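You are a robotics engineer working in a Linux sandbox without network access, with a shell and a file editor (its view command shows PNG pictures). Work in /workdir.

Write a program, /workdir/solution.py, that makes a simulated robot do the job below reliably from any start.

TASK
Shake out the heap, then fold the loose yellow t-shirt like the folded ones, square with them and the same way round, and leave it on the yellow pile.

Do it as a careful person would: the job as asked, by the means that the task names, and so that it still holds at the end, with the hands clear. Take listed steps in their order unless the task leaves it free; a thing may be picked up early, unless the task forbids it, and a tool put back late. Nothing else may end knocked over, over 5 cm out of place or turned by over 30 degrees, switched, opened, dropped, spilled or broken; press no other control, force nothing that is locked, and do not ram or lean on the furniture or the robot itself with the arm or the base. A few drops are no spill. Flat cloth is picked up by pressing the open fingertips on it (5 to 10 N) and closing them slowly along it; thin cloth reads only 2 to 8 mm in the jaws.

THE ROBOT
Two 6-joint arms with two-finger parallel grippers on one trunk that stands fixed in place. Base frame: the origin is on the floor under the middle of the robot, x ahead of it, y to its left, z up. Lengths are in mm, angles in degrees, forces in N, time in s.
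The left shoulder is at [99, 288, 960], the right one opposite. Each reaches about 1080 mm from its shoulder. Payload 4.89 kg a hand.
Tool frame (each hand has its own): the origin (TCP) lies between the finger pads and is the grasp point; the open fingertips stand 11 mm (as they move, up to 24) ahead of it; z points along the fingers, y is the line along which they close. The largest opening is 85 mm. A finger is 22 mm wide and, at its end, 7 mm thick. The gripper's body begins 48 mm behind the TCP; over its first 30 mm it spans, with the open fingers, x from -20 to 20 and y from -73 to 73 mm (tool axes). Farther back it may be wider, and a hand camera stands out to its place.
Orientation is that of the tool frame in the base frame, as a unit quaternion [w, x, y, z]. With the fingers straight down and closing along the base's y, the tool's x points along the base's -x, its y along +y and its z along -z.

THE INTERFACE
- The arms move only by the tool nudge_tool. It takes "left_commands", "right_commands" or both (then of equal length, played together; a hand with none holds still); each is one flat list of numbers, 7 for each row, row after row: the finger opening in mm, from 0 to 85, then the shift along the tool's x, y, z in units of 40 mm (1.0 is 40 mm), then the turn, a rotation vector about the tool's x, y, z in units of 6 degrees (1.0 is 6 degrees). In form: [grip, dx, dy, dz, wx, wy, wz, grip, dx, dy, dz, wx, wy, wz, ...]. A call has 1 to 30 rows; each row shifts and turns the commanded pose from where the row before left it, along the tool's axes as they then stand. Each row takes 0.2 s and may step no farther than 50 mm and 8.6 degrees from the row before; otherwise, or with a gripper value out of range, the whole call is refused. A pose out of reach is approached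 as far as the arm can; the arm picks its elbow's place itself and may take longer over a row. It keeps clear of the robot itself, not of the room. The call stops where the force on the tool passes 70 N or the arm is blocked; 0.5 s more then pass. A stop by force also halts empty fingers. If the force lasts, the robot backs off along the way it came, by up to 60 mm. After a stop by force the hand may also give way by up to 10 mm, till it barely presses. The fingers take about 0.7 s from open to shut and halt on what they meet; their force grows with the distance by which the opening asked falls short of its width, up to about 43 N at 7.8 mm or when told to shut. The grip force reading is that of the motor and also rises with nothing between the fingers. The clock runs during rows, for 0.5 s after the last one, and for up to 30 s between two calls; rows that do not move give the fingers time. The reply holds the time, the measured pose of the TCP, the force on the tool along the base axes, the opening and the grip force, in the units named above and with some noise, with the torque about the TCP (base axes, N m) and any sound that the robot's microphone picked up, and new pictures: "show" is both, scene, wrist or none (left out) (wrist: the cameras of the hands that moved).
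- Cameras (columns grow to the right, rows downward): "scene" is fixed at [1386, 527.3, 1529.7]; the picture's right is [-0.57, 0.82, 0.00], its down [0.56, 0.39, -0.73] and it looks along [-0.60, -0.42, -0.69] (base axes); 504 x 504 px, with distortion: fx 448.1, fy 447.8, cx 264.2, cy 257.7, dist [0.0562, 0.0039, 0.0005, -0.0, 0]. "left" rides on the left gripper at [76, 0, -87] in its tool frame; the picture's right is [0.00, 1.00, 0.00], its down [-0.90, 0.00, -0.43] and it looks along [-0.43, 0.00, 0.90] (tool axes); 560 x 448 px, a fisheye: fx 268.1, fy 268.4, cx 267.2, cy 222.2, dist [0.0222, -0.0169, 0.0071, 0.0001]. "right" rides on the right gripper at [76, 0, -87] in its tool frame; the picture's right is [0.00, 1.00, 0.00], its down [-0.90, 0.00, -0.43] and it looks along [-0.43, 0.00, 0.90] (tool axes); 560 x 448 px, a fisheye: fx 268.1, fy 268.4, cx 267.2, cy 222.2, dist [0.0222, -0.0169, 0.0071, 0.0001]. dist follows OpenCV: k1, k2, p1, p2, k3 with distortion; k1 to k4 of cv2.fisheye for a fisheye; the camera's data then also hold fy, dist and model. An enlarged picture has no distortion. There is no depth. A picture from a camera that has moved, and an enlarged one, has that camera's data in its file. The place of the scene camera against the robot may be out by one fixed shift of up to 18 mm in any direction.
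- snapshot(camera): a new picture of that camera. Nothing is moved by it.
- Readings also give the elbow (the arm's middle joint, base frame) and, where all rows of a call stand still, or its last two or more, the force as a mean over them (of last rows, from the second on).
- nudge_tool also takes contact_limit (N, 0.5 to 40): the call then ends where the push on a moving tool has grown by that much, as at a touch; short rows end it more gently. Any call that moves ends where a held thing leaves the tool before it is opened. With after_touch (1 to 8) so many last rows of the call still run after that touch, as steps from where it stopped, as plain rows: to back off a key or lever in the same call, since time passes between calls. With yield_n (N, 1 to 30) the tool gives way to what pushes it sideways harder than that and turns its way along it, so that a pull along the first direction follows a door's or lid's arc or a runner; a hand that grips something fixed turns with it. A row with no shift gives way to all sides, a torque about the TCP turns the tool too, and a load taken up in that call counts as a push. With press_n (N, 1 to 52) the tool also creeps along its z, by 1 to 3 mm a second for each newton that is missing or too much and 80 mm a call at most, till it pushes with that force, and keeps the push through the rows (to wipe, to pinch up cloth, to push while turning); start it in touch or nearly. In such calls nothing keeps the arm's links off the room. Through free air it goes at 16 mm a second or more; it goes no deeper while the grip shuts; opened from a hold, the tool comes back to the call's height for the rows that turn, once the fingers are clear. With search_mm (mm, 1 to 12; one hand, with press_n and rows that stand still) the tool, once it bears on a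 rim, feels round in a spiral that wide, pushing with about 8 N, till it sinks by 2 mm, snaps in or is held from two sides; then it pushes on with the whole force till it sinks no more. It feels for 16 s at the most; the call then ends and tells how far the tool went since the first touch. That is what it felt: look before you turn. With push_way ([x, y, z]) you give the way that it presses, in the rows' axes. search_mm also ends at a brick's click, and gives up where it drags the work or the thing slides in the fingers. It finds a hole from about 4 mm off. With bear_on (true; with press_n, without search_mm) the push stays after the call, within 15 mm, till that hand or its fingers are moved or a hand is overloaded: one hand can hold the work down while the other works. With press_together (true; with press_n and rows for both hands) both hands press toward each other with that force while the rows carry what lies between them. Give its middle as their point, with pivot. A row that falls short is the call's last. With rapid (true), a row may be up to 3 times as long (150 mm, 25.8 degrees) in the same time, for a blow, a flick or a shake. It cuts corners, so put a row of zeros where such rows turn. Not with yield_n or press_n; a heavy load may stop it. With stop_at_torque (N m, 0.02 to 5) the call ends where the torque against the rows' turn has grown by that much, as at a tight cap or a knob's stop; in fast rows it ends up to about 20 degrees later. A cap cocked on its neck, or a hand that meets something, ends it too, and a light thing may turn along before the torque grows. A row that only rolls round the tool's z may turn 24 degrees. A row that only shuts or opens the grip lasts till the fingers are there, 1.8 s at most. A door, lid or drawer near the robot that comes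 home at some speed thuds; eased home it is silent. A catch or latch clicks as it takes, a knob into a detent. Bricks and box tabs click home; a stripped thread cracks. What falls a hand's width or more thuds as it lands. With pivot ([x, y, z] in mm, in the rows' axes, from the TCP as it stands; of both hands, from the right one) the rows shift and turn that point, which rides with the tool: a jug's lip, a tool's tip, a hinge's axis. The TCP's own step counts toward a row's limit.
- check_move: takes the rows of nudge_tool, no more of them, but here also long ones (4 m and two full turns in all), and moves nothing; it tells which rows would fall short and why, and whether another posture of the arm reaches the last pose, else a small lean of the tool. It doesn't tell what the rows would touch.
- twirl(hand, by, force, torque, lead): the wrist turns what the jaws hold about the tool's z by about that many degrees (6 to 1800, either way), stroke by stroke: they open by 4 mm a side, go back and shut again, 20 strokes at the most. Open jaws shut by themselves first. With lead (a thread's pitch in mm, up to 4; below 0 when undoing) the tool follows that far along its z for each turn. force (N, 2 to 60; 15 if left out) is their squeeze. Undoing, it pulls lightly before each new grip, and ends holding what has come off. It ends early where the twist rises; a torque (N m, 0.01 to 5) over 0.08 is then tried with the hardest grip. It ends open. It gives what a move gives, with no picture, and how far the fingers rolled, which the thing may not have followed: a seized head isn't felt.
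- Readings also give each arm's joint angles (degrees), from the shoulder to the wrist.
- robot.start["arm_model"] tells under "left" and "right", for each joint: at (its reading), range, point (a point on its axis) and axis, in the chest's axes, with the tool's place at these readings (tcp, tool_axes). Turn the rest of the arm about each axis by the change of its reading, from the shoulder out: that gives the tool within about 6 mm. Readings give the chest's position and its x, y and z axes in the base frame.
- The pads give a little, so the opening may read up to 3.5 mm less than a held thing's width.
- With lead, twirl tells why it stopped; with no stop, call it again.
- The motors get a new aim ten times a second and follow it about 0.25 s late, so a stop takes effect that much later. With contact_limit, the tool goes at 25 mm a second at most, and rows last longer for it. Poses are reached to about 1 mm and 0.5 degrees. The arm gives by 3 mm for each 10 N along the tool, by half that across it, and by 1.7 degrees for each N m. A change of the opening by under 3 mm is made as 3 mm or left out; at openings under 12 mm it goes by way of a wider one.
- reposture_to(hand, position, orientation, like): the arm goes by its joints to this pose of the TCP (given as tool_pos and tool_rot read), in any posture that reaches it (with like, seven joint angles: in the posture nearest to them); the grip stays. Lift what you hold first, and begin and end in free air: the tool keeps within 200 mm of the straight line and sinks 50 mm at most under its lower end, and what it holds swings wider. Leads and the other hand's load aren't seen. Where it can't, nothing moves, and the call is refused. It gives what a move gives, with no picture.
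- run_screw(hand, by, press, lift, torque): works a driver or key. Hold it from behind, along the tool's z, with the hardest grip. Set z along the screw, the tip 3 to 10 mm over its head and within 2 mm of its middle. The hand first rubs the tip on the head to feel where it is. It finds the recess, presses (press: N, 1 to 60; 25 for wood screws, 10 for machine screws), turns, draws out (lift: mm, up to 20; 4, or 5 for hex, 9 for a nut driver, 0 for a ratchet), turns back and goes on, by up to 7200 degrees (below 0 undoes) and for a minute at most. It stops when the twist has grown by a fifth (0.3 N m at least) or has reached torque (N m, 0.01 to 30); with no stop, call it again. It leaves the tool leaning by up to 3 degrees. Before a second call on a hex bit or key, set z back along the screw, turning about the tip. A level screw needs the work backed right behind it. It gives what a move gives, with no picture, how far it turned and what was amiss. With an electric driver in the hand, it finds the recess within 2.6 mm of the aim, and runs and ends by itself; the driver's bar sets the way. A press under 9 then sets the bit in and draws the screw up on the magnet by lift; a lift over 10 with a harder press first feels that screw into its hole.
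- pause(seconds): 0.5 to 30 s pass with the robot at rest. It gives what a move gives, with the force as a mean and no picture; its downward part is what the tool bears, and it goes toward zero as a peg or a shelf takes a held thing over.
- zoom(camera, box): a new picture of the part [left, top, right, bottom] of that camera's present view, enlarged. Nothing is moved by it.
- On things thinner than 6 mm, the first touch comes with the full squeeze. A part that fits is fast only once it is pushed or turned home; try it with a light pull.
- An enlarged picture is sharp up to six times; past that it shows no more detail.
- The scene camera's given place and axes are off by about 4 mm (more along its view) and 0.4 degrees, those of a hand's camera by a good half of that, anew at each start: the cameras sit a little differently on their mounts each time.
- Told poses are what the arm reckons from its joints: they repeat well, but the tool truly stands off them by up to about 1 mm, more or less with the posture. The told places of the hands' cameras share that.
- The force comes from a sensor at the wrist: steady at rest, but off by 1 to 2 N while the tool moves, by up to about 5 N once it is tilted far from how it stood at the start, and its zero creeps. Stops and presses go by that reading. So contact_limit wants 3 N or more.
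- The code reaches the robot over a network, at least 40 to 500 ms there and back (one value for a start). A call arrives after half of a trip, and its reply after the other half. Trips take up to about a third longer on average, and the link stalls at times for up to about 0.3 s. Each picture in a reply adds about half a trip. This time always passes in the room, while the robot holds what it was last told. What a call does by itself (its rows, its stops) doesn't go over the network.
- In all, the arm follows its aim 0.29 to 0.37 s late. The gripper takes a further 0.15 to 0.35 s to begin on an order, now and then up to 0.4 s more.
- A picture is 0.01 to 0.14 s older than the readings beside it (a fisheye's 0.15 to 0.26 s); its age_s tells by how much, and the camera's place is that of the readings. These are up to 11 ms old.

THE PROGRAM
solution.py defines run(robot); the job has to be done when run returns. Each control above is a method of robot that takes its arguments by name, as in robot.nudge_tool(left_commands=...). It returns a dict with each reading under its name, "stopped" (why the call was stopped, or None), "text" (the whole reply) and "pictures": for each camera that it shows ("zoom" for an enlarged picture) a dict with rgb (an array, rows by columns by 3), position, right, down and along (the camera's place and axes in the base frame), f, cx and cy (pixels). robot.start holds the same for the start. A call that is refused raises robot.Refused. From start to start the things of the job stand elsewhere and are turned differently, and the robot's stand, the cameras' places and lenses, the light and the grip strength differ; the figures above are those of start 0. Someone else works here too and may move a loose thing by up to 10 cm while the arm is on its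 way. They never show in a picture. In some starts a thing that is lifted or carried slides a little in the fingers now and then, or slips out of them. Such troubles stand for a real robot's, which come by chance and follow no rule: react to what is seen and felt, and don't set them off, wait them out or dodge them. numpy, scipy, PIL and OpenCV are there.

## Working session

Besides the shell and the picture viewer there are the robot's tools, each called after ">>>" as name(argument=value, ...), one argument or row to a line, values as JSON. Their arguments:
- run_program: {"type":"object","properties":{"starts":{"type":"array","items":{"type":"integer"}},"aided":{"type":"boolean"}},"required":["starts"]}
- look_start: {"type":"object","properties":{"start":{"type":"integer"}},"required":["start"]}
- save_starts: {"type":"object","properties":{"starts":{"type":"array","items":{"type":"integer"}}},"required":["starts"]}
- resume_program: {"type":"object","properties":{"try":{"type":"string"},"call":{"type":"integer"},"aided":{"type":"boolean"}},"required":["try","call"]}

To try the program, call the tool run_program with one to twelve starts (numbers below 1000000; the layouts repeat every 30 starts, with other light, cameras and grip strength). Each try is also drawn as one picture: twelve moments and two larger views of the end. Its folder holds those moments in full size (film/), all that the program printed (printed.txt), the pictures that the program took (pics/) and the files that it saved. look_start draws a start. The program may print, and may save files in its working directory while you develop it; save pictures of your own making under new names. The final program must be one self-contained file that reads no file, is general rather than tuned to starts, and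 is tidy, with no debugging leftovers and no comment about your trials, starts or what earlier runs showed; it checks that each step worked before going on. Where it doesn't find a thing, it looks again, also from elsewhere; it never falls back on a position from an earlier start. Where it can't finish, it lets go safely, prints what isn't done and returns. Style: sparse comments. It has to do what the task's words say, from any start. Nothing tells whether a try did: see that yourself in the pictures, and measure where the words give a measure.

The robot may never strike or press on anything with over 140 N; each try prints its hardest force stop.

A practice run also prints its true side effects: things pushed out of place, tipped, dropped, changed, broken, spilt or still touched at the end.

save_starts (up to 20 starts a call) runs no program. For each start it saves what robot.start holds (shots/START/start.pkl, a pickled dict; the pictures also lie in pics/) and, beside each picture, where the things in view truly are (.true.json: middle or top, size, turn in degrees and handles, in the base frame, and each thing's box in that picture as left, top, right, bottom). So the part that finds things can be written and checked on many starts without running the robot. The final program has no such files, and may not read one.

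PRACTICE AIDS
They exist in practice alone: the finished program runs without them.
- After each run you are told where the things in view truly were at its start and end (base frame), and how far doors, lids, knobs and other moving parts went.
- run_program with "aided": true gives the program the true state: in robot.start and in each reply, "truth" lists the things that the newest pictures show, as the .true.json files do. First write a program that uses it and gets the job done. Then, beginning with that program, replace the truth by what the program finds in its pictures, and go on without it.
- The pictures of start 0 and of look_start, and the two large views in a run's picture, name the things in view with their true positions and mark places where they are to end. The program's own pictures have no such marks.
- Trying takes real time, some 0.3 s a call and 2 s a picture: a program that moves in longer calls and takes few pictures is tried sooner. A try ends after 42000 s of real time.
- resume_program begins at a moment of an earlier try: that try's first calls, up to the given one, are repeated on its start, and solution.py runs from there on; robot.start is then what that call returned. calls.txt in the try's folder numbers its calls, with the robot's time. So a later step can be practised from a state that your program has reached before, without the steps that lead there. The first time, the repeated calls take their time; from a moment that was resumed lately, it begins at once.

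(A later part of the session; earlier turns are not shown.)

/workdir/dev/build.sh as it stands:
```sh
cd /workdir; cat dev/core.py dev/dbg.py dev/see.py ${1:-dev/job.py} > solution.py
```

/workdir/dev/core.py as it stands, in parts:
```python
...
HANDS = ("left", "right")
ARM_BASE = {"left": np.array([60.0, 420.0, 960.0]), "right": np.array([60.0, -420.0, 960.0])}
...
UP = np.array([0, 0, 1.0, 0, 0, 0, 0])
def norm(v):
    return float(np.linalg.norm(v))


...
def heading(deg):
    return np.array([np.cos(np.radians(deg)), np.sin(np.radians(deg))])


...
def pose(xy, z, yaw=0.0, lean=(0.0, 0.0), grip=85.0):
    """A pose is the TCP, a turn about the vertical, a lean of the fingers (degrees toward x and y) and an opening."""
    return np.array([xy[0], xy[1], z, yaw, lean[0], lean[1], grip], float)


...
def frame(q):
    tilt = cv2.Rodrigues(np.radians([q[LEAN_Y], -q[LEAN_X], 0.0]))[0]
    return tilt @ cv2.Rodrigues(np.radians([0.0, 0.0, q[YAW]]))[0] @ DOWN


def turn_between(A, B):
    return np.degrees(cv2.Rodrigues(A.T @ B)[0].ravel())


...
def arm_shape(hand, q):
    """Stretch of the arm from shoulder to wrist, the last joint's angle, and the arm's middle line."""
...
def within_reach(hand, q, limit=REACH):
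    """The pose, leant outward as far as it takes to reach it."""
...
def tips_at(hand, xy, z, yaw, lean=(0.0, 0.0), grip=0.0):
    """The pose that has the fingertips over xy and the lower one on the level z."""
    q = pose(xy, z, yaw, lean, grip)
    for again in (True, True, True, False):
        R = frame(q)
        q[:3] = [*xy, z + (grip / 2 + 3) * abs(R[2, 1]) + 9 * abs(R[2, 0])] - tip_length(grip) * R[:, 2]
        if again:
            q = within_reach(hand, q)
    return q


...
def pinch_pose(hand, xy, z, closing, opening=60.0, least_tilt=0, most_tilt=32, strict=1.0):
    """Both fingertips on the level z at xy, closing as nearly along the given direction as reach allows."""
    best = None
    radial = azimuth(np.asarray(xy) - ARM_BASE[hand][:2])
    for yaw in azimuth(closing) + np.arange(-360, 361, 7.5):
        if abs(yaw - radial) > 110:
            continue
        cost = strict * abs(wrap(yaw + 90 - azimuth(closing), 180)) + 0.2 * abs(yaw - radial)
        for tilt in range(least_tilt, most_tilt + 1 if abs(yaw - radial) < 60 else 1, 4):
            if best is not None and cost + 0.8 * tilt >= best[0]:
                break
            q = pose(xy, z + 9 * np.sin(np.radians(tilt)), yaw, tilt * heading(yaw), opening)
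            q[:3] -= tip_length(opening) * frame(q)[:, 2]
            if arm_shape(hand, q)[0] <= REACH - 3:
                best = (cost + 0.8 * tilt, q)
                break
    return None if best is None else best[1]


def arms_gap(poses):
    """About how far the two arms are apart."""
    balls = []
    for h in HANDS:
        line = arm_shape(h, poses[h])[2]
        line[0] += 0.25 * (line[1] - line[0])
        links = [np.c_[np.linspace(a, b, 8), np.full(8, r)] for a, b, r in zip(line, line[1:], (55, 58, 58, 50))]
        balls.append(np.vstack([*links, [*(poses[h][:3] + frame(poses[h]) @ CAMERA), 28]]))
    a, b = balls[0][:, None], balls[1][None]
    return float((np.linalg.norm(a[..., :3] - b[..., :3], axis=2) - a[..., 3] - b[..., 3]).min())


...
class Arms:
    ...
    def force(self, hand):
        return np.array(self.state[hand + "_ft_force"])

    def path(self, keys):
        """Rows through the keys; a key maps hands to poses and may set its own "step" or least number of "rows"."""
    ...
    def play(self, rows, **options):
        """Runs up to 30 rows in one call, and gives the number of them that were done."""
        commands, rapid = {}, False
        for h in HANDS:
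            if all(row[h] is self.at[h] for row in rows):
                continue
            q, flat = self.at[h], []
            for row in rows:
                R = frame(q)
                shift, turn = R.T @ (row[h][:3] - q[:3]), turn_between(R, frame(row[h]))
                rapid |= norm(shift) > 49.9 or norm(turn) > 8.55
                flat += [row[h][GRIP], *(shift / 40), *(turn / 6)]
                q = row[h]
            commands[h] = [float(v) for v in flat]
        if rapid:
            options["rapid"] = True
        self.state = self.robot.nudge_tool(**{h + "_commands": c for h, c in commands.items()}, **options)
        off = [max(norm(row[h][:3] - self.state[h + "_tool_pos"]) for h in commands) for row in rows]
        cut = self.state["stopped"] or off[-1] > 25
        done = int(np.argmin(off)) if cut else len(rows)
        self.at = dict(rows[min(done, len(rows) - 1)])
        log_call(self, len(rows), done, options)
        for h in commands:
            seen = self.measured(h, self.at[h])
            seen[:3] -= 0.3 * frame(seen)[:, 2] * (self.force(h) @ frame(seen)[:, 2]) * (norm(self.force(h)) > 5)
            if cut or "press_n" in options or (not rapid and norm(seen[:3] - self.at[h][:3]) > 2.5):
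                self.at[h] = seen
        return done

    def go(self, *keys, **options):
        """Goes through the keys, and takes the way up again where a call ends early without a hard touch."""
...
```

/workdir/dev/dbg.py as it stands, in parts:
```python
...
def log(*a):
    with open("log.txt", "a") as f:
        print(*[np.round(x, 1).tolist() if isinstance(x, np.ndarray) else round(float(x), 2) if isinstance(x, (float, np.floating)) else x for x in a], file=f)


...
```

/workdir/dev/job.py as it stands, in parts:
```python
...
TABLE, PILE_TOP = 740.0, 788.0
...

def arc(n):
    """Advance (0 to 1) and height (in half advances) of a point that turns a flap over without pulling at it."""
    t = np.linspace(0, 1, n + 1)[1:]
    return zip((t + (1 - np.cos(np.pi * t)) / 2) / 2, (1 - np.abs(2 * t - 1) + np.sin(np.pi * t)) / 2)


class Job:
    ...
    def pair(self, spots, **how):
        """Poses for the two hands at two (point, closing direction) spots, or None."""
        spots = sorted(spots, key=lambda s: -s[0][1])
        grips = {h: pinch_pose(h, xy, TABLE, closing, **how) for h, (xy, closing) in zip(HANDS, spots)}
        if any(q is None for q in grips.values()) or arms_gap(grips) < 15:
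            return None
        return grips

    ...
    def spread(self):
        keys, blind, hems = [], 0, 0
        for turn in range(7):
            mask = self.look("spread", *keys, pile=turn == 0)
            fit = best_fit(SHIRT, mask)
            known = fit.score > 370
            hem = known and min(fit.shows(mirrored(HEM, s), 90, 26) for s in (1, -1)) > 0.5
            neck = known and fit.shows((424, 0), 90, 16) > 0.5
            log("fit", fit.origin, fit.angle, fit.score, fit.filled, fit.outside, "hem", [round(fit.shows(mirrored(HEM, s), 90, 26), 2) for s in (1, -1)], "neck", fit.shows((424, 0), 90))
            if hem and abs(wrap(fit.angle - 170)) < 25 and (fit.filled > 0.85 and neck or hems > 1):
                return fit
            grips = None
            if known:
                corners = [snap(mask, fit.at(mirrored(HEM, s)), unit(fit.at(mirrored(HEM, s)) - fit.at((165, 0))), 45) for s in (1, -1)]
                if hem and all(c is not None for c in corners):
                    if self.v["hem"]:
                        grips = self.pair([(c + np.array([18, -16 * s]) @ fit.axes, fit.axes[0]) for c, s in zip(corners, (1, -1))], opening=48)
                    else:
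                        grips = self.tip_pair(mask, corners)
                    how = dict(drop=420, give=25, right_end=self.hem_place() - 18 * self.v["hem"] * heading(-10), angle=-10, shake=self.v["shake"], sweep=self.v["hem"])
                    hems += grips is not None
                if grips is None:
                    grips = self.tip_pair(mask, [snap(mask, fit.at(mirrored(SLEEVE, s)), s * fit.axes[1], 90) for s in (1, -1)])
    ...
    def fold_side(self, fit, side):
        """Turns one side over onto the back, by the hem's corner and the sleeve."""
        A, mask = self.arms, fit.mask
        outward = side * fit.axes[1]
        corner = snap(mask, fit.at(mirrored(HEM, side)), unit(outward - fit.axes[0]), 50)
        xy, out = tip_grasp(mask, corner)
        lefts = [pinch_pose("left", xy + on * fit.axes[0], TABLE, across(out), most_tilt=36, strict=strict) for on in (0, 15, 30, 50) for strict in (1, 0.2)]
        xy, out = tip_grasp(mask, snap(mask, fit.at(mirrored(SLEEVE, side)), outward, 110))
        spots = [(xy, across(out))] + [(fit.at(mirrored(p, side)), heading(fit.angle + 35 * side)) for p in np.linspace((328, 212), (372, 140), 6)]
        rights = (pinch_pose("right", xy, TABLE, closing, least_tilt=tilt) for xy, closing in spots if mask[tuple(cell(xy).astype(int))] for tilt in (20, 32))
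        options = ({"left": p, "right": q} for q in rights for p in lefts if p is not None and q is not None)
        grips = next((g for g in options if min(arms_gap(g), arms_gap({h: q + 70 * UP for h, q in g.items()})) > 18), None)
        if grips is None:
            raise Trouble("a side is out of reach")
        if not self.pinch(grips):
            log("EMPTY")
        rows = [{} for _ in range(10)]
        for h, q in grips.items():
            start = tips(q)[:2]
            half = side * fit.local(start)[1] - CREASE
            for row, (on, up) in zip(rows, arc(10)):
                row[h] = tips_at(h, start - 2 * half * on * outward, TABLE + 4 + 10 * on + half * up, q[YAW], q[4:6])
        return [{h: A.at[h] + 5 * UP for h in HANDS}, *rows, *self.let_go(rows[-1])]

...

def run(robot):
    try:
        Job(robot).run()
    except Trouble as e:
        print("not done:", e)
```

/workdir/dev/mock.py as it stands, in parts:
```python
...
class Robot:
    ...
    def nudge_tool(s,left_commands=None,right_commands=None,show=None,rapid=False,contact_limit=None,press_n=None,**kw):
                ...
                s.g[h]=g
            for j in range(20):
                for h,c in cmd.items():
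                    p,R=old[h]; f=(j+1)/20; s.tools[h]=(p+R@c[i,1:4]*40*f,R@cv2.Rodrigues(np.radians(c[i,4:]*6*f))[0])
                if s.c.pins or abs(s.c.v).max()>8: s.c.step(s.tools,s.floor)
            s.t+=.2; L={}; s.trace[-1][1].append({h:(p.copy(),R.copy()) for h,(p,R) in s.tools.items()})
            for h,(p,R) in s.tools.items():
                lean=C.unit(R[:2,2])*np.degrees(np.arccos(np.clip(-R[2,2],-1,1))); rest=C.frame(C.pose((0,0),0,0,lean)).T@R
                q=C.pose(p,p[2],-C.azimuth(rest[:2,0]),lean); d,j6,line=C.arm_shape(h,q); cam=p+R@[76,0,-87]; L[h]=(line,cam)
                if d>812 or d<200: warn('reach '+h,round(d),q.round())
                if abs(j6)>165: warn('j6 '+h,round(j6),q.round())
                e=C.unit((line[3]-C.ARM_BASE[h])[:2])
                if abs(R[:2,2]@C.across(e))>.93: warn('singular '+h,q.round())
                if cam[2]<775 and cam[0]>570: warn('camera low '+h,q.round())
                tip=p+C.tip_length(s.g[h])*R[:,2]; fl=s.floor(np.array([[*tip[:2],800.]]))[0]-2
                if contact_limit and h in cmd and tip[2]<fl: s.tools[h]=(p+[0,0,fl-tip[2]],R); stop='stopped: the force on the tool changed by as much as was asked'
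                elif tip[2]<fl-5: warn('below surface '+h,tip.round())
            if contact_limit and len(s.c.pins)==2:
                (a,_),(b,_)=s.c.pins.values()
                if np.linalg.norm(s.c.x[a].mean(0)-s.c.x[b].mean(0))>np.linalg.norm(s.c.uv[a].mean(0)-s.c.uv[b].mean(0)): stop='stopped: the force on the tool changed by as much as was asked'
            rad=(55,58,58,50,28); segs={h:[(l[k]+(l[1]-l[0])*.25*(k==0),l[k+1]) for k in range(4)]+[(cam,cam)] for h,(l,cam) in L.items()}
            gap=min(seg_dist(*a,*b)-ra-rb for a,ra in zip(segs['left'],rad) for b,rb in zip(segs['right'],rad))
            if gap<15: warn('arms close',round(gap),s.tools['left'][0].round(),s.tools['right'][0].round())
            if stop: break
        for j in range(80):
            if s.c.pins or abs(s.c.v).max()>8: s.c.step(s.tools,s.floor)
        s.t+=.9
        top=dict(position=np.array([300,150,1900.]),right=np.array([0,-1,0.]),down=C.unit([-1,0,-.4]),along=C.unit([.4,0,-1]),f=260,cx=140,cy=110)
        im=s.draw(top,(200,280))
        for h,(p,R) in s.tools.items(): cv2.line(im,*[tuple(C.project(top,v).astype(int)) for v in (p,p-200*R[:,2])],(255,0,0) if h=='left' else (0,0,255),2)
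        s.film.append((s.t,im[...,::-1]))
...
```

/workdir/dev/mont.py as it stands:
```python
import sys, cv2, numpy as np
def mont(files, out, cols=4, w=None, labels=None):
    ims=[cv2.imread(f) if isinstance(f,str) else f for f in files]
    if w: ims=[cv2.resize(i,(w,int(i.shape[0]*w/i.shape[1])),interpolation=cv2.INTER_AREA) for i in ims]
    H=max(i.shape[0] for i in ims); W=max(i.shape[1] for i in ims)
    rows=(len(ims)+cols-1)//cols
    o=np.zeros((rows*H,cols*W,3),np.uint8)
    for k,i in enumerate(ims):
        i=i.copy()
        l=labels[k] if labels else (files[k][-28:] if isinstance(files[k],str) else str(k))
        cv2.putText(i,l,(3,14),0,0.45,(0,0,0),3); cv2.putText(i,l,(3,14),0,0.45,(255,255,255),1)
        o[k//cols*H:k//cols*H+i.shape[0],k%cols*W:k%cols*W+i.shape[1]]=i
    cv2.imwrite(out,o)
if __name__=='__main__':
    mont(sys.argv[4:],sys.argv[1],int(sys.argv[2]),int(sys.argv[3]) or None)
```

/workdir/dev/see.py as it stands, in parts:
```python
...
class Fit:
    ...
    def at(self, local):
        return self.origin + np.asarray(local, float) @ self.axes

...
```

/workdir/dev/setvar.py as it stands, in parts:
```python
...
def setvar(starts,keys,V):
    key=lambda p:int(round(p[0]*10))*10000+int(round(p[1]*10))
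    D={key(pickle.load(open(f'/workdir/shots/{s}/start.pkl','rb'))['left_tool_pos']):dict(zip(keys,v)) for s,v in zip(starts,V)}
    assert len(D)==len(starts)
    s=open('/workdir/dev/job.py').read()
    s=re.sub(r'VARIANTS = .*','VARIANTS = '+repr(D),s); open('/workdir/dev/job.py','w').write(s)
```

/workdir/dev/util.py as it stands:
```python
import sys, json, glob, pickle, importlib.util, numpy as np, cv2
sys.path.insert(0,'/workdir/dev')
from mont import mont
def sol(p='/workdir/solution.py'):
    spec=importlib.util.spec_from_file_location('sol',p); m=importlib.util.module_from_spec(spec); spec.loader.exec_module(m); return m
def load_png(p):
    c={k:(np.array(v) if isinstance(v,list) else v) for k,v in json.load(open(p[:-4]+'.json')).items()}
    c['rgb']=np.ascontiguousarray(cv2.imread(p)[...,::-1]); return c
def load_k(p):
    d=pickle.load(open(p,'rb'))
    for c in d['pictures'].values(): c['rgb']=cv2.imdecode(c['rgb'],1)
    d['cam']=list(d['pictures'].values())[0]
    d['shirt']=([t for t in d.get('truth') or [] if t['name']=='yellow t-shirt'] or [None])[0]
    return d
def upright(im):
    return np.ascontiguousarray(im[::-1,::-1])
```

```bash
cd /workdir; grep -v "  T \|PIC" runs/009_start2/log.txt | cut -c1-420
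```

```text
  call n=7/7  t=2.2 (+2.2, real 7) l [801, 199, 1160] e1 F[1, 0, -1] g85.3 r [816, -250, 1079] e1 F[0, -1, 0] g85.3 
pile [794.4, -281.7] -12.74 761.33 0.98 64.0
  call n=1/1  t=4.3 (+2.1, real 9) l [800, 200, 1160] e0 F[0, 0, 0] g85.3 r [820, -280, 1080] e1 F[0, -1, 0] g85.3 
pile [794.4, -280.9] 347.54 771.43 0.98 124.0
10@3.1 8 every row is in reach
10@9.1 8 every row is in reach
10@13.9 7 every row is in reach
10@17.2 16 every row is in reach
10@24.1 8 every row is in reach
10@30.1 15 every row is in reach
10@36.6 10 every row is in reach
10@43.4 15 every row is in reach
10@50.1 8 every row is in reach
10@56.1 13 every row is in reach
10@62.0 9 every row is in reach
10@66.5 7 every row is in reach
10@72.1 9 every row is in reach
10@76.4 12 every row is in reach
11@121.6 15 every row is in reach
11@128.1 10 every row is in reach
11@134.9 15 every row is in reach
11@141.6 9 every row is in reach
11@148.0 11 every row is in reach
11@153.1 12 every row is in reach
11@158.8 9 every row is in reach
11@165.2 10 every row is in reach
11@169.9 14 every row is in reach
13@74.3 15 every row is in reach
13@80.8 10 every row is in reach
13@87.4 15 every row is in reach
13@94.1 8 every row is in reach
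13@100.1 13 every row is in reach
13@106.0 9 every row is in reach
13@110.5 8 every row is in reach
13@116.3 10 every row is in reach
13@120.8 12 every row is in reach
17@63.1 12 every row is in reach
17@68.8 8 every row is in reach
17@74.8 11 every row is in reach
17@79.7 12 every row is in reach
15@54.6 8 every row is in reach
15@59.2 7 every row is in reach
15@62.5 17 every row is in reach
15@71.7 8 every row is in reach
15@77.5 15 every row is in reach
15@84.2 10 every row is in reach
15@91.0 16 every row is in reach
15@97.9 9 every row is in reach
15@104.1 12 every row is in reach
15@109.4 9 every row is in reach
15@114.1 8 every row is in reach
15@120.1 10 every row is in reach
15@124.6 13 every row is in reach
1@3.1 7 every row is in reach
1@8.7 17 every row is in reach
1@15.6 7 every row is in reach
1@19.1 8 every row is in reach
1@24.9 17 every row is in reach
1@31.8 7 every row is in reach
1@35.1 9 every row is in reach
1@41.5 6 every row is in reach
1@46.1 6 every row is in reach
1@49.2 15 every row is in reach
1@55.9 8 every row is in reach
old 6 right hand would fall short: row 2, 3, 4, 5, 6 (row 2: the arm would meet the other arm; short by 41.0 mm and 4.0 degrees; another posture of the arm reaches the last pose)
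pinch left [632.5, 93.2, 755.9, -16.0, 62.5, -17.9, 60.0] right [606.9, -52.0, 755.9, -4.0, 64.8, -4.5, 60.0]
  call n=12/12  t=15.1 (+10.8, real 62) l [633, 94, 758] e1 F[-1, -2, -1] g60.5 r [606, -52, 758] e1 F[-2, 2, 0] g60.5 
  call n=8/8 {'press_n': 7, 'push_way': [0.906, -0.0, 0.423]} t=18.0 (+2.9, real 12) l [627, 95, 759] e1 F[-2, -3, 10] g0.0 r [600, -52, 760] e0 F[-3, 0, 9] g0.0 
tips [array([647.12196348,  88.80620756, 749.61802448]), array([621.63554076, -53.16019748, 750.00223014])] [array([627.92571127,  94.44025697, 758.53089878, -16.45344493,
        63.31580131, -18.58302077,   0.        ]), array([602.21397812, -51.81841412, 758.91356328,  -4.08595687,
        65.24872055,  -4.50785803,   0.        ])]
  call n=1/1  t=19.7 (+1.7, real 9) l [627, 95, 794] e5 F[0, -1, -2] g60.1 r [601, -51, 796] e4 F[-1, 3, -1] g60.5 
pinch left [638.3, 91.5, 760.2, -16.0, 33.6, -9.6, 60.0] right [613.0, -52.5, 760.2, -4.0, 34.9, -2.4, 60.0]
  call n=7/7  t=21.8 (+2.1, real 7) l [638, 91, 762] e0 F[0, -2, -1] g60.1 r [613, -52, 762] e0 F[-1, 0, -1] g60.5 
  call n=8/8 {'press_n': 7} t=24.6 (+2.8, real 12) l [639, 91, 765] e6 F[1, -3, 8] g0.0 r [613, -53, 766] e5 F[2, -2, 9] g0.0 
tips [array([652.29666915,  87.26376535, 746.34584756]), array([626.7328152 , -53.86865928, 746.78655278])] [array([640.30221932,  90.80417432, 763.83837798, -16.31129323,
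        34.10756999, -10.06755195,   0.        ]), array([614.3330541 , -52.97449499, 764.33776596,  -4.09081698,
        35.2194339 ,  -2.53972313,   0.        ])]
  call n=1/1  t=26.2 (+1.6, real 8) l [639, 92, 801] e4 F[0, -1, -1] g60.1 r [612, -52, 801] e4 F[-1, 1, -1] g60.5 
pinch left [648.8, 90.7, 761.3, -100.0, -1.0, -5.9, 48.0] right [623.0, -55.3, 761.3, 80.0, 1.0, 5.9, 48.0]
  call n=14/14  t=29.7 (+3.5, real 11) l [649, 91, 763] e0 F[0, 0, 0] g48.1 r [623, -56, 764] e1 F[0, -1, 0] g48.3 
  call n=6/8 {'press_n': 7} t=32.2 (+2.5, real 8) l [647, 91, 764] e2 F[-4, 2, 7] g0.0 r [623, -56, 765] e2 F[-2, -1, 2] g9.2 stopped in row 8 (left hand): the held thing left the tool; the commanded pose is now the measured one
  call n=2/2 {'press_n': 7} t=33.2 (+1.0, real 6) l [650, 91, 764] e2 F[-2, -2, 4] g0.0 r [623, -55, 765] e2 F[-1, 1, 7] g0.0 
tips [array([649.26839334,  88.6957214 , 741.25002271]), array([623.72579986, -52.66086757, 741.54267932])] [array([ 649.7       ,   91.3       ,  764.4       , -100.24187026,
         -1.06362456,   -6.41782189,    0.        ]), array([623.33968492, -54.96335062, 762.54171731,  79.75812974,
         1.04920409,   6.25662047,   0.        ])]
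  call n=1/1  t=34.8 (+1.6, real 7) l [651, 92, 802] e2 F[0, 1, 0] g60.5 r [623, -57, 801] e3 F[-1, 0, -1] g60.9 
pinch left [648.6, 89.9, 760.6, -10.0, -0.7, -3.9, 60.0] right [623.2, -54.4, 760.6, -10.0, 0.7, 3.9, 60.0]
  call n=14/14  t=38.4 (+3.6, real 11) l [649, 91, 760] e2 F[0, 0, 0] g60.5 r [623, -54, 763] e1 F[-1, -1, 0] g60.9 
  call n=8/8 {'press_n': 7} t=40.6 (+2.2, real 9) l [649, 91, 764] e4 F[2, 1, 4] g0.0 r [623, -54, 764] e4 F[2, -2, 4] g0.0 
tips [array([648.43224571,  89.66514161, 740.24482767]), array([623.06810811, -52.84289898, 740.55500198])] [array([ 6.48600000e+02,  9.11000000e+01,  7.63500000e+02, -9.64153216e+00,
       -4.12780335e-01, -3.53064780e+00,  0.00000000e+00]), array([622.72121957, -54.310241  , 762.46004338,  -9.86997185,
         0.90590783,   3.83199929,   0.        ])]
  call n=1/1  t=42.3 (+1.7, real 8) l [647, 91, 802] e2 F[0, 0, 0] g60.5 r [621, -54, 802] e1 F[0, -1, -1] g59.6 
```

```bash
cd /workdir; python - <<'E'
s=open('/workdir/dev/core.py').read()
s=s.replace('''            seen[:3] -= 0.3 * frame(seen)[:, 2] * (self.force(h) @ frame(seen)[:, 2]) * (norm(self.force(h)) > 5)
''','''            seen[Z] -= 0.45 * max(self.force(h)[2], 0) * ("press_n" in options)
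''').replace('+ 9 * abs(R[2, 0])','+ 10.5 * abs(R[2, 0])').replace('z + 9 * np.sin','z + 10.5 * np.sin')
open('/workdir/dev/core.py','w').write(s)
E
sh dev/build.sh; python - <<'E'
import sys; sys.path.insert(0,'/workdir/dev')
from util import *
S=sol()
L=S.pose((975,438),775,0,(15,0)); q=np.array([705.7, 303.4, 760.3, -5.9, 31.8, -3.3, 60.0])
for z in (150,110,60,14,0):
    r=S.within_reach('right',q+z*S.UP); print(z,S.arms_gap({'left':L,'right':r}),r.round())
print(S.arms_gap({'left':L,'right':S.pose((699,286),903,-5,(31,0))}))
print(S.arm_shape('left',L)[2].round(),S.arm_shape('right',S.pose((699,286),903,-5,(31,0)))[2].round())
E
grep -h "pinch right" runs/007_start*/log.txt | cut -c1-150
```

```text
150 72.77332500030852 [706. 303. 910.  -6.  32.  -3.  60.]
110 80.61755809863544 [706. 303. 870.  -6.  32.  -3.  60.]
60 96.80499984943538 [706. 303. 820.  -6.  32.  -3.  60.]
14 111.84361286628524 [706. 303. 774.  -6.  32.  -3.  60.]
0 118.0858636235879 [706. 303. 760.  -6.  32.  -3.  60.]
90.48990913222403
[[ 975.  438.  775.]
 [ 912.  438. 1009.]
 [ 817.  421.  983.]
 [ 794.  552.  983.]
 [ 440.  488. 1139.]] [[ 699.  286.  903.]
 [ 574.  286. 1110.]
 [ 510.  221. 1072.]
 [ 604.  127. 1072.]
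 [ 332. -147. 1139.]]
pinch right [716.9, 281.5] [1.0, 0.2] [718.5, 274.2, 760.4, 102.2, -5.1, 23.5, 60.0]
pinch right [677.8, 167.7] [1.0, -0.2] [677.8, 167.7, 758.3, 80.8, 0.0, 0.0, 60.0]
pinch right [764.0, 296.3] [0.0, -1.0] [753.4, 294.8, 760.1, 8.2, 35.6, 5.1, 60.0]
pinch right [715.8, 193.9] [1.0, -0.1] [715.8, 193.9, 758.3, 85.8, 0.0, 0.0, 60.0]
pinch right [823.5, 200.9] [0.2, -1.0] [816.2, 199.3, 760.4, 11.7, 23.5, 4.9, 60.0]
pinch right [795.6, 271.1] [1.0, 0.3] [794.3, 260.5, 760.1, 83.0, 4.4, 35.7, 60.0]
pinch right [792.0, 143.1] [-0.0, -1.0] [789.4, 143.2, 759.4, -2.1, 8.0, -0.3, 60.0]
pinch right [666.0, 187.7] [1.0, -0.2] [666.0, 187.7, 758.3, 80.5, 0.0, 0.0, 60.0]
pinch right [833.8, 201.0] [0.1, -1.0] [825.3, 199.9, 760.4, 7.1, 27.8, 3.5, 60.0]
pinch right [750.4, 190.0] [0.9, 0.4] [750.8, 187.5, 759.4, 98.6, -1.2, 7.9, 60.0]
pinch right [717.7, 293.8] [-0.4, -0.9] [709.1, 294.2, 760.4, -2.8, 28.0, -1.4, 60.0]
pinch right [710.1, 189.9] [1.0, -0.1] [710.1, 189.9, 758.3, 84.9, 0.0, 0.0, 60.0]
pinch right [737.0, 281.1] [-0.3, -1.0] [728.4, 281.4, 760.4, -1.7, 28.0, -0.8, 60.0]
pinch right [702.7, 267.8] [1.0, 0.1] [703.3, 264.0, 759.8, 97.8, -1.6, 11.9, 60.0]
pinch right [780.0, 279.4] [0.1, -1.0] [769.2, 278.8, 760.1, 3.3, 35.9, 2.0, 60.0]
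pinch right [799.1, 184.8] [0.8, 0.6] [793.0, 186.3, 760.3, -14.1, 19.4, -4.9, 60.0]
pinch right [715.3, 302.4] [-0.2, -1.0] [705.7, 303.4, 760.3, -5.9, 31.8, -3.3, 60.0]
pinch right [692.6, 187.4] [1.0, 0.2] [692.6, 187.4, 758.3, 103.0, -0.0, 0.0, 60.0]
pinch right [783.6, 247.8] [-0.2, -1.0] [773.9, 248.2, 760.3, -2.5, 32.0, -1.4, 60.0]
pinch right [747.8, 208.0] [1.0, 0.0] [747.8, 205.5, 759.4, 90.5, -0.1, 8.0, 60.0]
pinch right [797.9, 256.4] [0.1, -1.0] [788.2, 255.4, 760.3, 5.6, 31.8, 3.1, 60.0]
pinch right [761.2, 248.3] [0.8, 0.5] [762.6, 239.8, 760.4, 99.9, -4.8, 27.6, 60.0]
pinch right [867.9, 144.2] [-0.1, -1.0] [859.4, 144.9, 760.4, -4.2, 27.9, -2.0, 60.0]
```

```bash
cd /workdir; python - <<'E'
s=open('/workdir/dev/core.py').read()
s=s.replace('''        links = [np.c_[np.linspace(a, b, 8), np.full(8, r)] for a, b, r in zip(line, line[1:], (55, 58, 58, 50))]
''','''        offset = line[2] - line[3]
        line = np.vstack([line, line[4] + offset, ARM_BASE[h] + offset])
        links = [np.c_[np.linspace(a, b, 8), np.full(8, r)] for a, b, r in zip(line, line[1:], (55, 58, 58, 50, 70, 60))]
''')
open('/workdir/dev/core.py','w').write(s)
s=open('/workdir/dev/job.py').read().split('def run(robot):')[0]
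open('/workdir/dev/dry.py','w').write(s+'''
def run(robot):
    J=Job(robot); A=J.arms
    A.go({"left":pose((750,450),1050),"right":pose((750,-300),1050)})
    rng=np.random.default_rng(0); out=[]
    while len(out)<260:
        g={}
        for h in HANDS:
            xy=(rng.uniform(600,1040),rng.uniform(-50,450))
            q=pinch_pose(h,xy,TABLE,heading(rng.uniform(0,180)),least_tilt=rng.choice([0,0,20]))
            if q is None: break
            g[h]=within_reach(h,q+rng.choice([0,70,140])*UP)
        if len(g)<2 or not -25<arms_gap(g)<70 or g["left"][1]<g["right"][1]-120: continue
        cmd={}
        for h in HANDS:
            p,R=A.at[h][:3],frame(A.at[h]); flat=[]
            for q in ([g[h],g[h]] if h=="left" else [A.at[h],g[h]]):
                flat+=[60,*(R.T@(q[:3]-p)/40),*(turn_between(R,frame(q))/6)]; p,R=q[:3],frame(q)
            cmd[h+"_commands"]=[float(v) for v in flat]
        out.append((g,robot.check_move(**cmd)["text"]))
        log(round(arms_gap(g)),out[-1][1].replace("\\n"," | ")[:200])
    pickle.dump(out,open("pairs.pkl","wb"))
''')
E
sh dev/build.sh dev/dry.py
```

```text
(no output)
```

>>> run_program(
  starts=[2],
  aided=true,
)

```text
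start 2: the program ran to its end; ended at 49 s after 261 calls; force stops 0; side effects: none; picture: runs/010_start2/film.png
truly, at the start (base frame, mm): yellow pile top [826.0, -170.0, 808.0], turned -104.0 degrees; yellow t-shirt middle [794.0, 331.0, 772.0], its own corners (two of the hem, then the upper outer ends) [[879.0, 346.0, 742.0], [802.0, 327.0, 741.0], [746.0, 429.0, 741.0], [851.0, 257.0, 741.0]], the middle of its top edge [704.0, 358.0, 742.0], 21% lying open; folded yellow t-shirt middle [793.0, -280.0, 777.0], turned -103.0 degrees; folded yellow t-shirt middle [803.0, -280.0, 756.0], turned -106.0 degrees; shirt board middle [799.0, -276.0, 743.0], turned -104.0 degrees
truly, at the end (base frame, mm): yellow pile top [826.0, -170.0, 808.0], turned -104.0 degrees; yellow t-shirt middle [794.0, 331.0, 772.0], its own corners (two of the hem, then the upper outer ends) [[879.0, 346.0, 742.0], [802.0, 327.0, 741.0], [746.0, 429.0, 741.0], [851.0, 257.0, 741.0]], the middle of its top edge [704.0, 358.0, 742.0], 21% lying open; folded yellow t-shirt middle [793.0, -280.0, 777.0], turned -103.0 degrees; folded yellow t-shirt middle [803.0, -280.0, 756.0], turned -106.0 degrees; shirt board middle [799.0, -276.0, 743.0], turned -104.0 degrees
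```

```bash
cd /workdir; python - <<'E'
import sys; sys.path.insert(0,'/workdir/dev')
from util import *
import re
S=sol()
o=pickle.load(open('runs/010_start2/pairs.pkl','rb'))
R=sorted((round(S.arms_gap(g)),'X' if 'other arm' in t else '.' if 'every row' in t else '?') for g,t in o)
print(' '.join('%d%s'%r for r in R))
print({t[:160] for g,t in o if 'other arm' not in t and 'every row' not in t})
E
```

```text
-25X -24. -23. -23. -23X -22X -22X -22X -22X -20. -20. -20. -20X -19. -19X -18. -18. -18. -18. -18. -18X -18X -17. -17. -16. -16X -15X -15X -14. -14X -13. -13. -13. -13. -13. -13X -11. -11. -10. -10. -9. -9X -8. -8. -7. -7. -7. -7X -7X -6. -6. -5. -5. -5. -5X -4. -4. -4X -3. -3. -3. -3. -3. -3X -3X -2. -2. -2. -1. -1. -1X -1X 0. 0. 1. 1. 1X 3. 3X 4. 4. 4. 4X 5. 5. 6. 6. 6. 6. 6X 7. 8. 8. 8. 8. 8. 9. 9. 10. 10. 10. 10. 10. 10. 10X 11. 11. 12. 14. 14. 14. 15. 15. 15. 15. 16. 16. 16. 16. 17. 17. 17. 17. 18. 19. 20. 21. 21. 21. 21X 22. 22. 22. 22. 22. 23. 24. 24. 24. 24. 25. 25. 25. 25. 26. 26. 27. 27. 28. 29. 29. 29. 29. 30. 30. 30. 30. 31. 31. 31. 32. 32. 32. 32. 33. 33. 33. 33. 34. 34. 34. 34. 36. 36. 36. 37. 37. 37. 37. 37. 38. 38. 38. 38. 38. 39. 39X 40. 41. 41. 41. 41. 42. 42. 43. 43. 43. 43. 43. 43. 44. 44. 44. 45. 46. 46. 46. 46. 47. 47. 48. 48. 50. 50. 50. 51. 51. 51. 52. 52. 52. 52. 52. 53. 54. 56. 56. 56. 58. 58. 58. 59. 60. 61. 61. 61. 61. 62. 62. 62. 62. 63. 63. 64. 64. 64. 64. 65. 65. 65. 65X 66. 67. 67. 67. 68. 69. 69. 70. 70.
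set()
```

```bash
cd /workdir; python - <<'E'
s=open('/workdir/dev/mock.py').read()
s=s.replace("L[h]=(line,cam)","L[h]=q")
a=s.index("            rad=(55"); b=s.index("            if gap<15")
s=s[:a]+"            gap=C.arms_gap(L)\n"+s[b:]
s=s.replace("if gap<15","if gap<10")
open('/workdir/dev/mock.py','w').write(s)
s=open('/workdir/dev/job.py').read()
s=s.replace('or arms_gap(grips) < 15:','or not apart(grips):').replace('if min(arms_gap(g), arms_gap({h: q + 70 * UP for h, q in g.items()})) > 18)','if apart(g))')
s=s.replace('def arc(n):','''def apart(grips):
    return all(arms_gap({h: q + z * UP for h, q in grips.items()}) > 14 for z in (0, 70))


def arc(n):''')
open('/workdir/dev/job.py','w').write(s)
E
sh dev/build.sh
for s in 0 2 8 4; do echo == $s; FLAT=640,240,0,1 timeout 550 python dev/mock.py $s 1$s 2>&1 | tail -30; grep "pinch" mockrun/1$s/log.txt | cut -c1-220 | tail -3; done; for k in 2 3 4; do python dev/mock.py $k $k; done; echo; FLAT=1050,420,225,-1 python dev/mock.py 3 5;  grep "pinch\|step" mockrun/5/log.txt | cut -c1-220 | head
```

```text
== 0
sim 82 s, 21 calls, real 7
pinch left [1024.0, 292.6, 760.8, -2.8, 20.0, -1.0, 60.0] right [710.4, 358.8, 761.1, 45.7, 22.3, 22.9, 60.0]
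pinch left [648.5, 290.1, 757.3, -11.2, 63.8, -12.7, 60.0] right [635.0, 143.2, 757.3, 0.8, 65.0, 0.9, 60.0]
pinch left [837.1, 274.5, 760.6, -7.3, -0.5, -4.0, 60.0] right [817.4, 127.0, 762.6, -7.3, 3.7, 6.3, 60.0]
== 2
sim 83 s, 21 calls, real 6
pinch left [1029.9, 282.9, 760.8, -3.3, 20.0, -1.1, 60.0] right [718.2, 351.0, 761.1, 45.5, 22.4, 22.8, 60.0]
pinch left [660.4, 281.2, 761.0, -12.6, 34.2, -7.6, 60.0] right [643.5, 136.0, 761.0, -0.6, 35.0, -0.4, 60.0]
pinch left [836.6, 273.7, 761.5, -96.3, -0.7, -6.0, 48.0] right [817.2, 97.4, 761.5, 83.7, 0.7, 6.0, 48.0]
== 8
sim 85 s, 21 calls, real 7
pinch left [1029.2, 280.4, 760.8, -6.7, 19.9, -2.3, 60.0] right [717.3, 349.7, 761.1, 45.5, 22.4, 22.8, 60.0]
pinch left [645.1, 281.5, 757.3, -12.4, 63.5, -14.0, 60.0] right [628.6, 134.9, 757.3, -0.4, 65.0, -0.5, 60.0]
pinch left [826.9, 260.8, 761.5, -97.0, -0.7, -6.0, 48.0] right [808.8, 113.6, 761.5, 83.0, 0.7, 6.0, 48.0]
== 4
sim 85 s, 21 calls, real 7
pinch left [1029.2, 280.4, 760.8, -6.7, 19.9, -2.3, 60.0] right [717.3, 349.7, 761.1, 45.5, 22.4, 22.8, 60.0]
pinch left [642.9, 282.1, 761.5, -96.5, -0.7, -6.0, 48.0] right [626.1, 134.8, 761.5, 83.5, 0.7, 6.0, 48.0]
pinch left [792.2, 264.4, 760.6, -6.2, -0.4, -4.0, 60.0] right [776.3, 118.7, 760.6, -6.2, 0.4, 4.0, 60.0]
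not done: the shirt would not lie flat
sim 123 s, 34 calls, real 12
not done: the shirt would not lie flat
sim 128 s, 37 calls, real 11
sim 157 s, 41 calls, real 13

not done: the shirt would not lie flat
sim 120 s, 33 calls, real 11
step ['left'] trail
pinch left [933.5, 512.0, 758.3, 88.8, 0.0, 0.0, 60.0]
step ['left', 'right'] {'drop': 300, 'give': 90, 'right_end': (945, 0), 'angle': 0}
pinch left [740.7, 440.0, 758.3, -88.2, 0.0, -0.0, 60.0] right [693.8, 49.9, 758.3, 65.9, 0.0, 0.0, 60.0]
step ['left', 'right'] {'drop': 300, 'give': 90, 'right_end': (945, 0), 'angle': 0}
pinch left [995.4, 411.2, 760.1, -56.3, 6.7, -10.0, 60.0] right [902.7, 5.7, 760.1, 51.1, 7.5, 9.3, 60.0]
step ['left'] trail
pinch left [695.5, 94.6, 758.3, 26.1, 0.0, 0.0, 60.0]
step ['left'] trail
pinch left [1049.4, 243.5, 761.1, -2.7, 28.0, -1.3, 60.0]
```

```bash
cd /workdir; sed -i 's/for turn in range(7):/for turn in range(6):/; s/            grips = None\n            if known/X/' dev/job.py; python - <<'E'
s=open('/workdir/dev/job.py').read()
s=s.replace('''                return fit
            grips = None
''','''                return fit
            if turn == 5:
                break
            grips = None
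''')
open('/workdir/dev/job.py','w').write(s)
E
sh dev/build.sh; FLAT=640,240,0,1 python dev/mock.py 0 10; cp solution.py dev/sol_011.py
```

```text
sim 82 s, 21 calls, real 6
```

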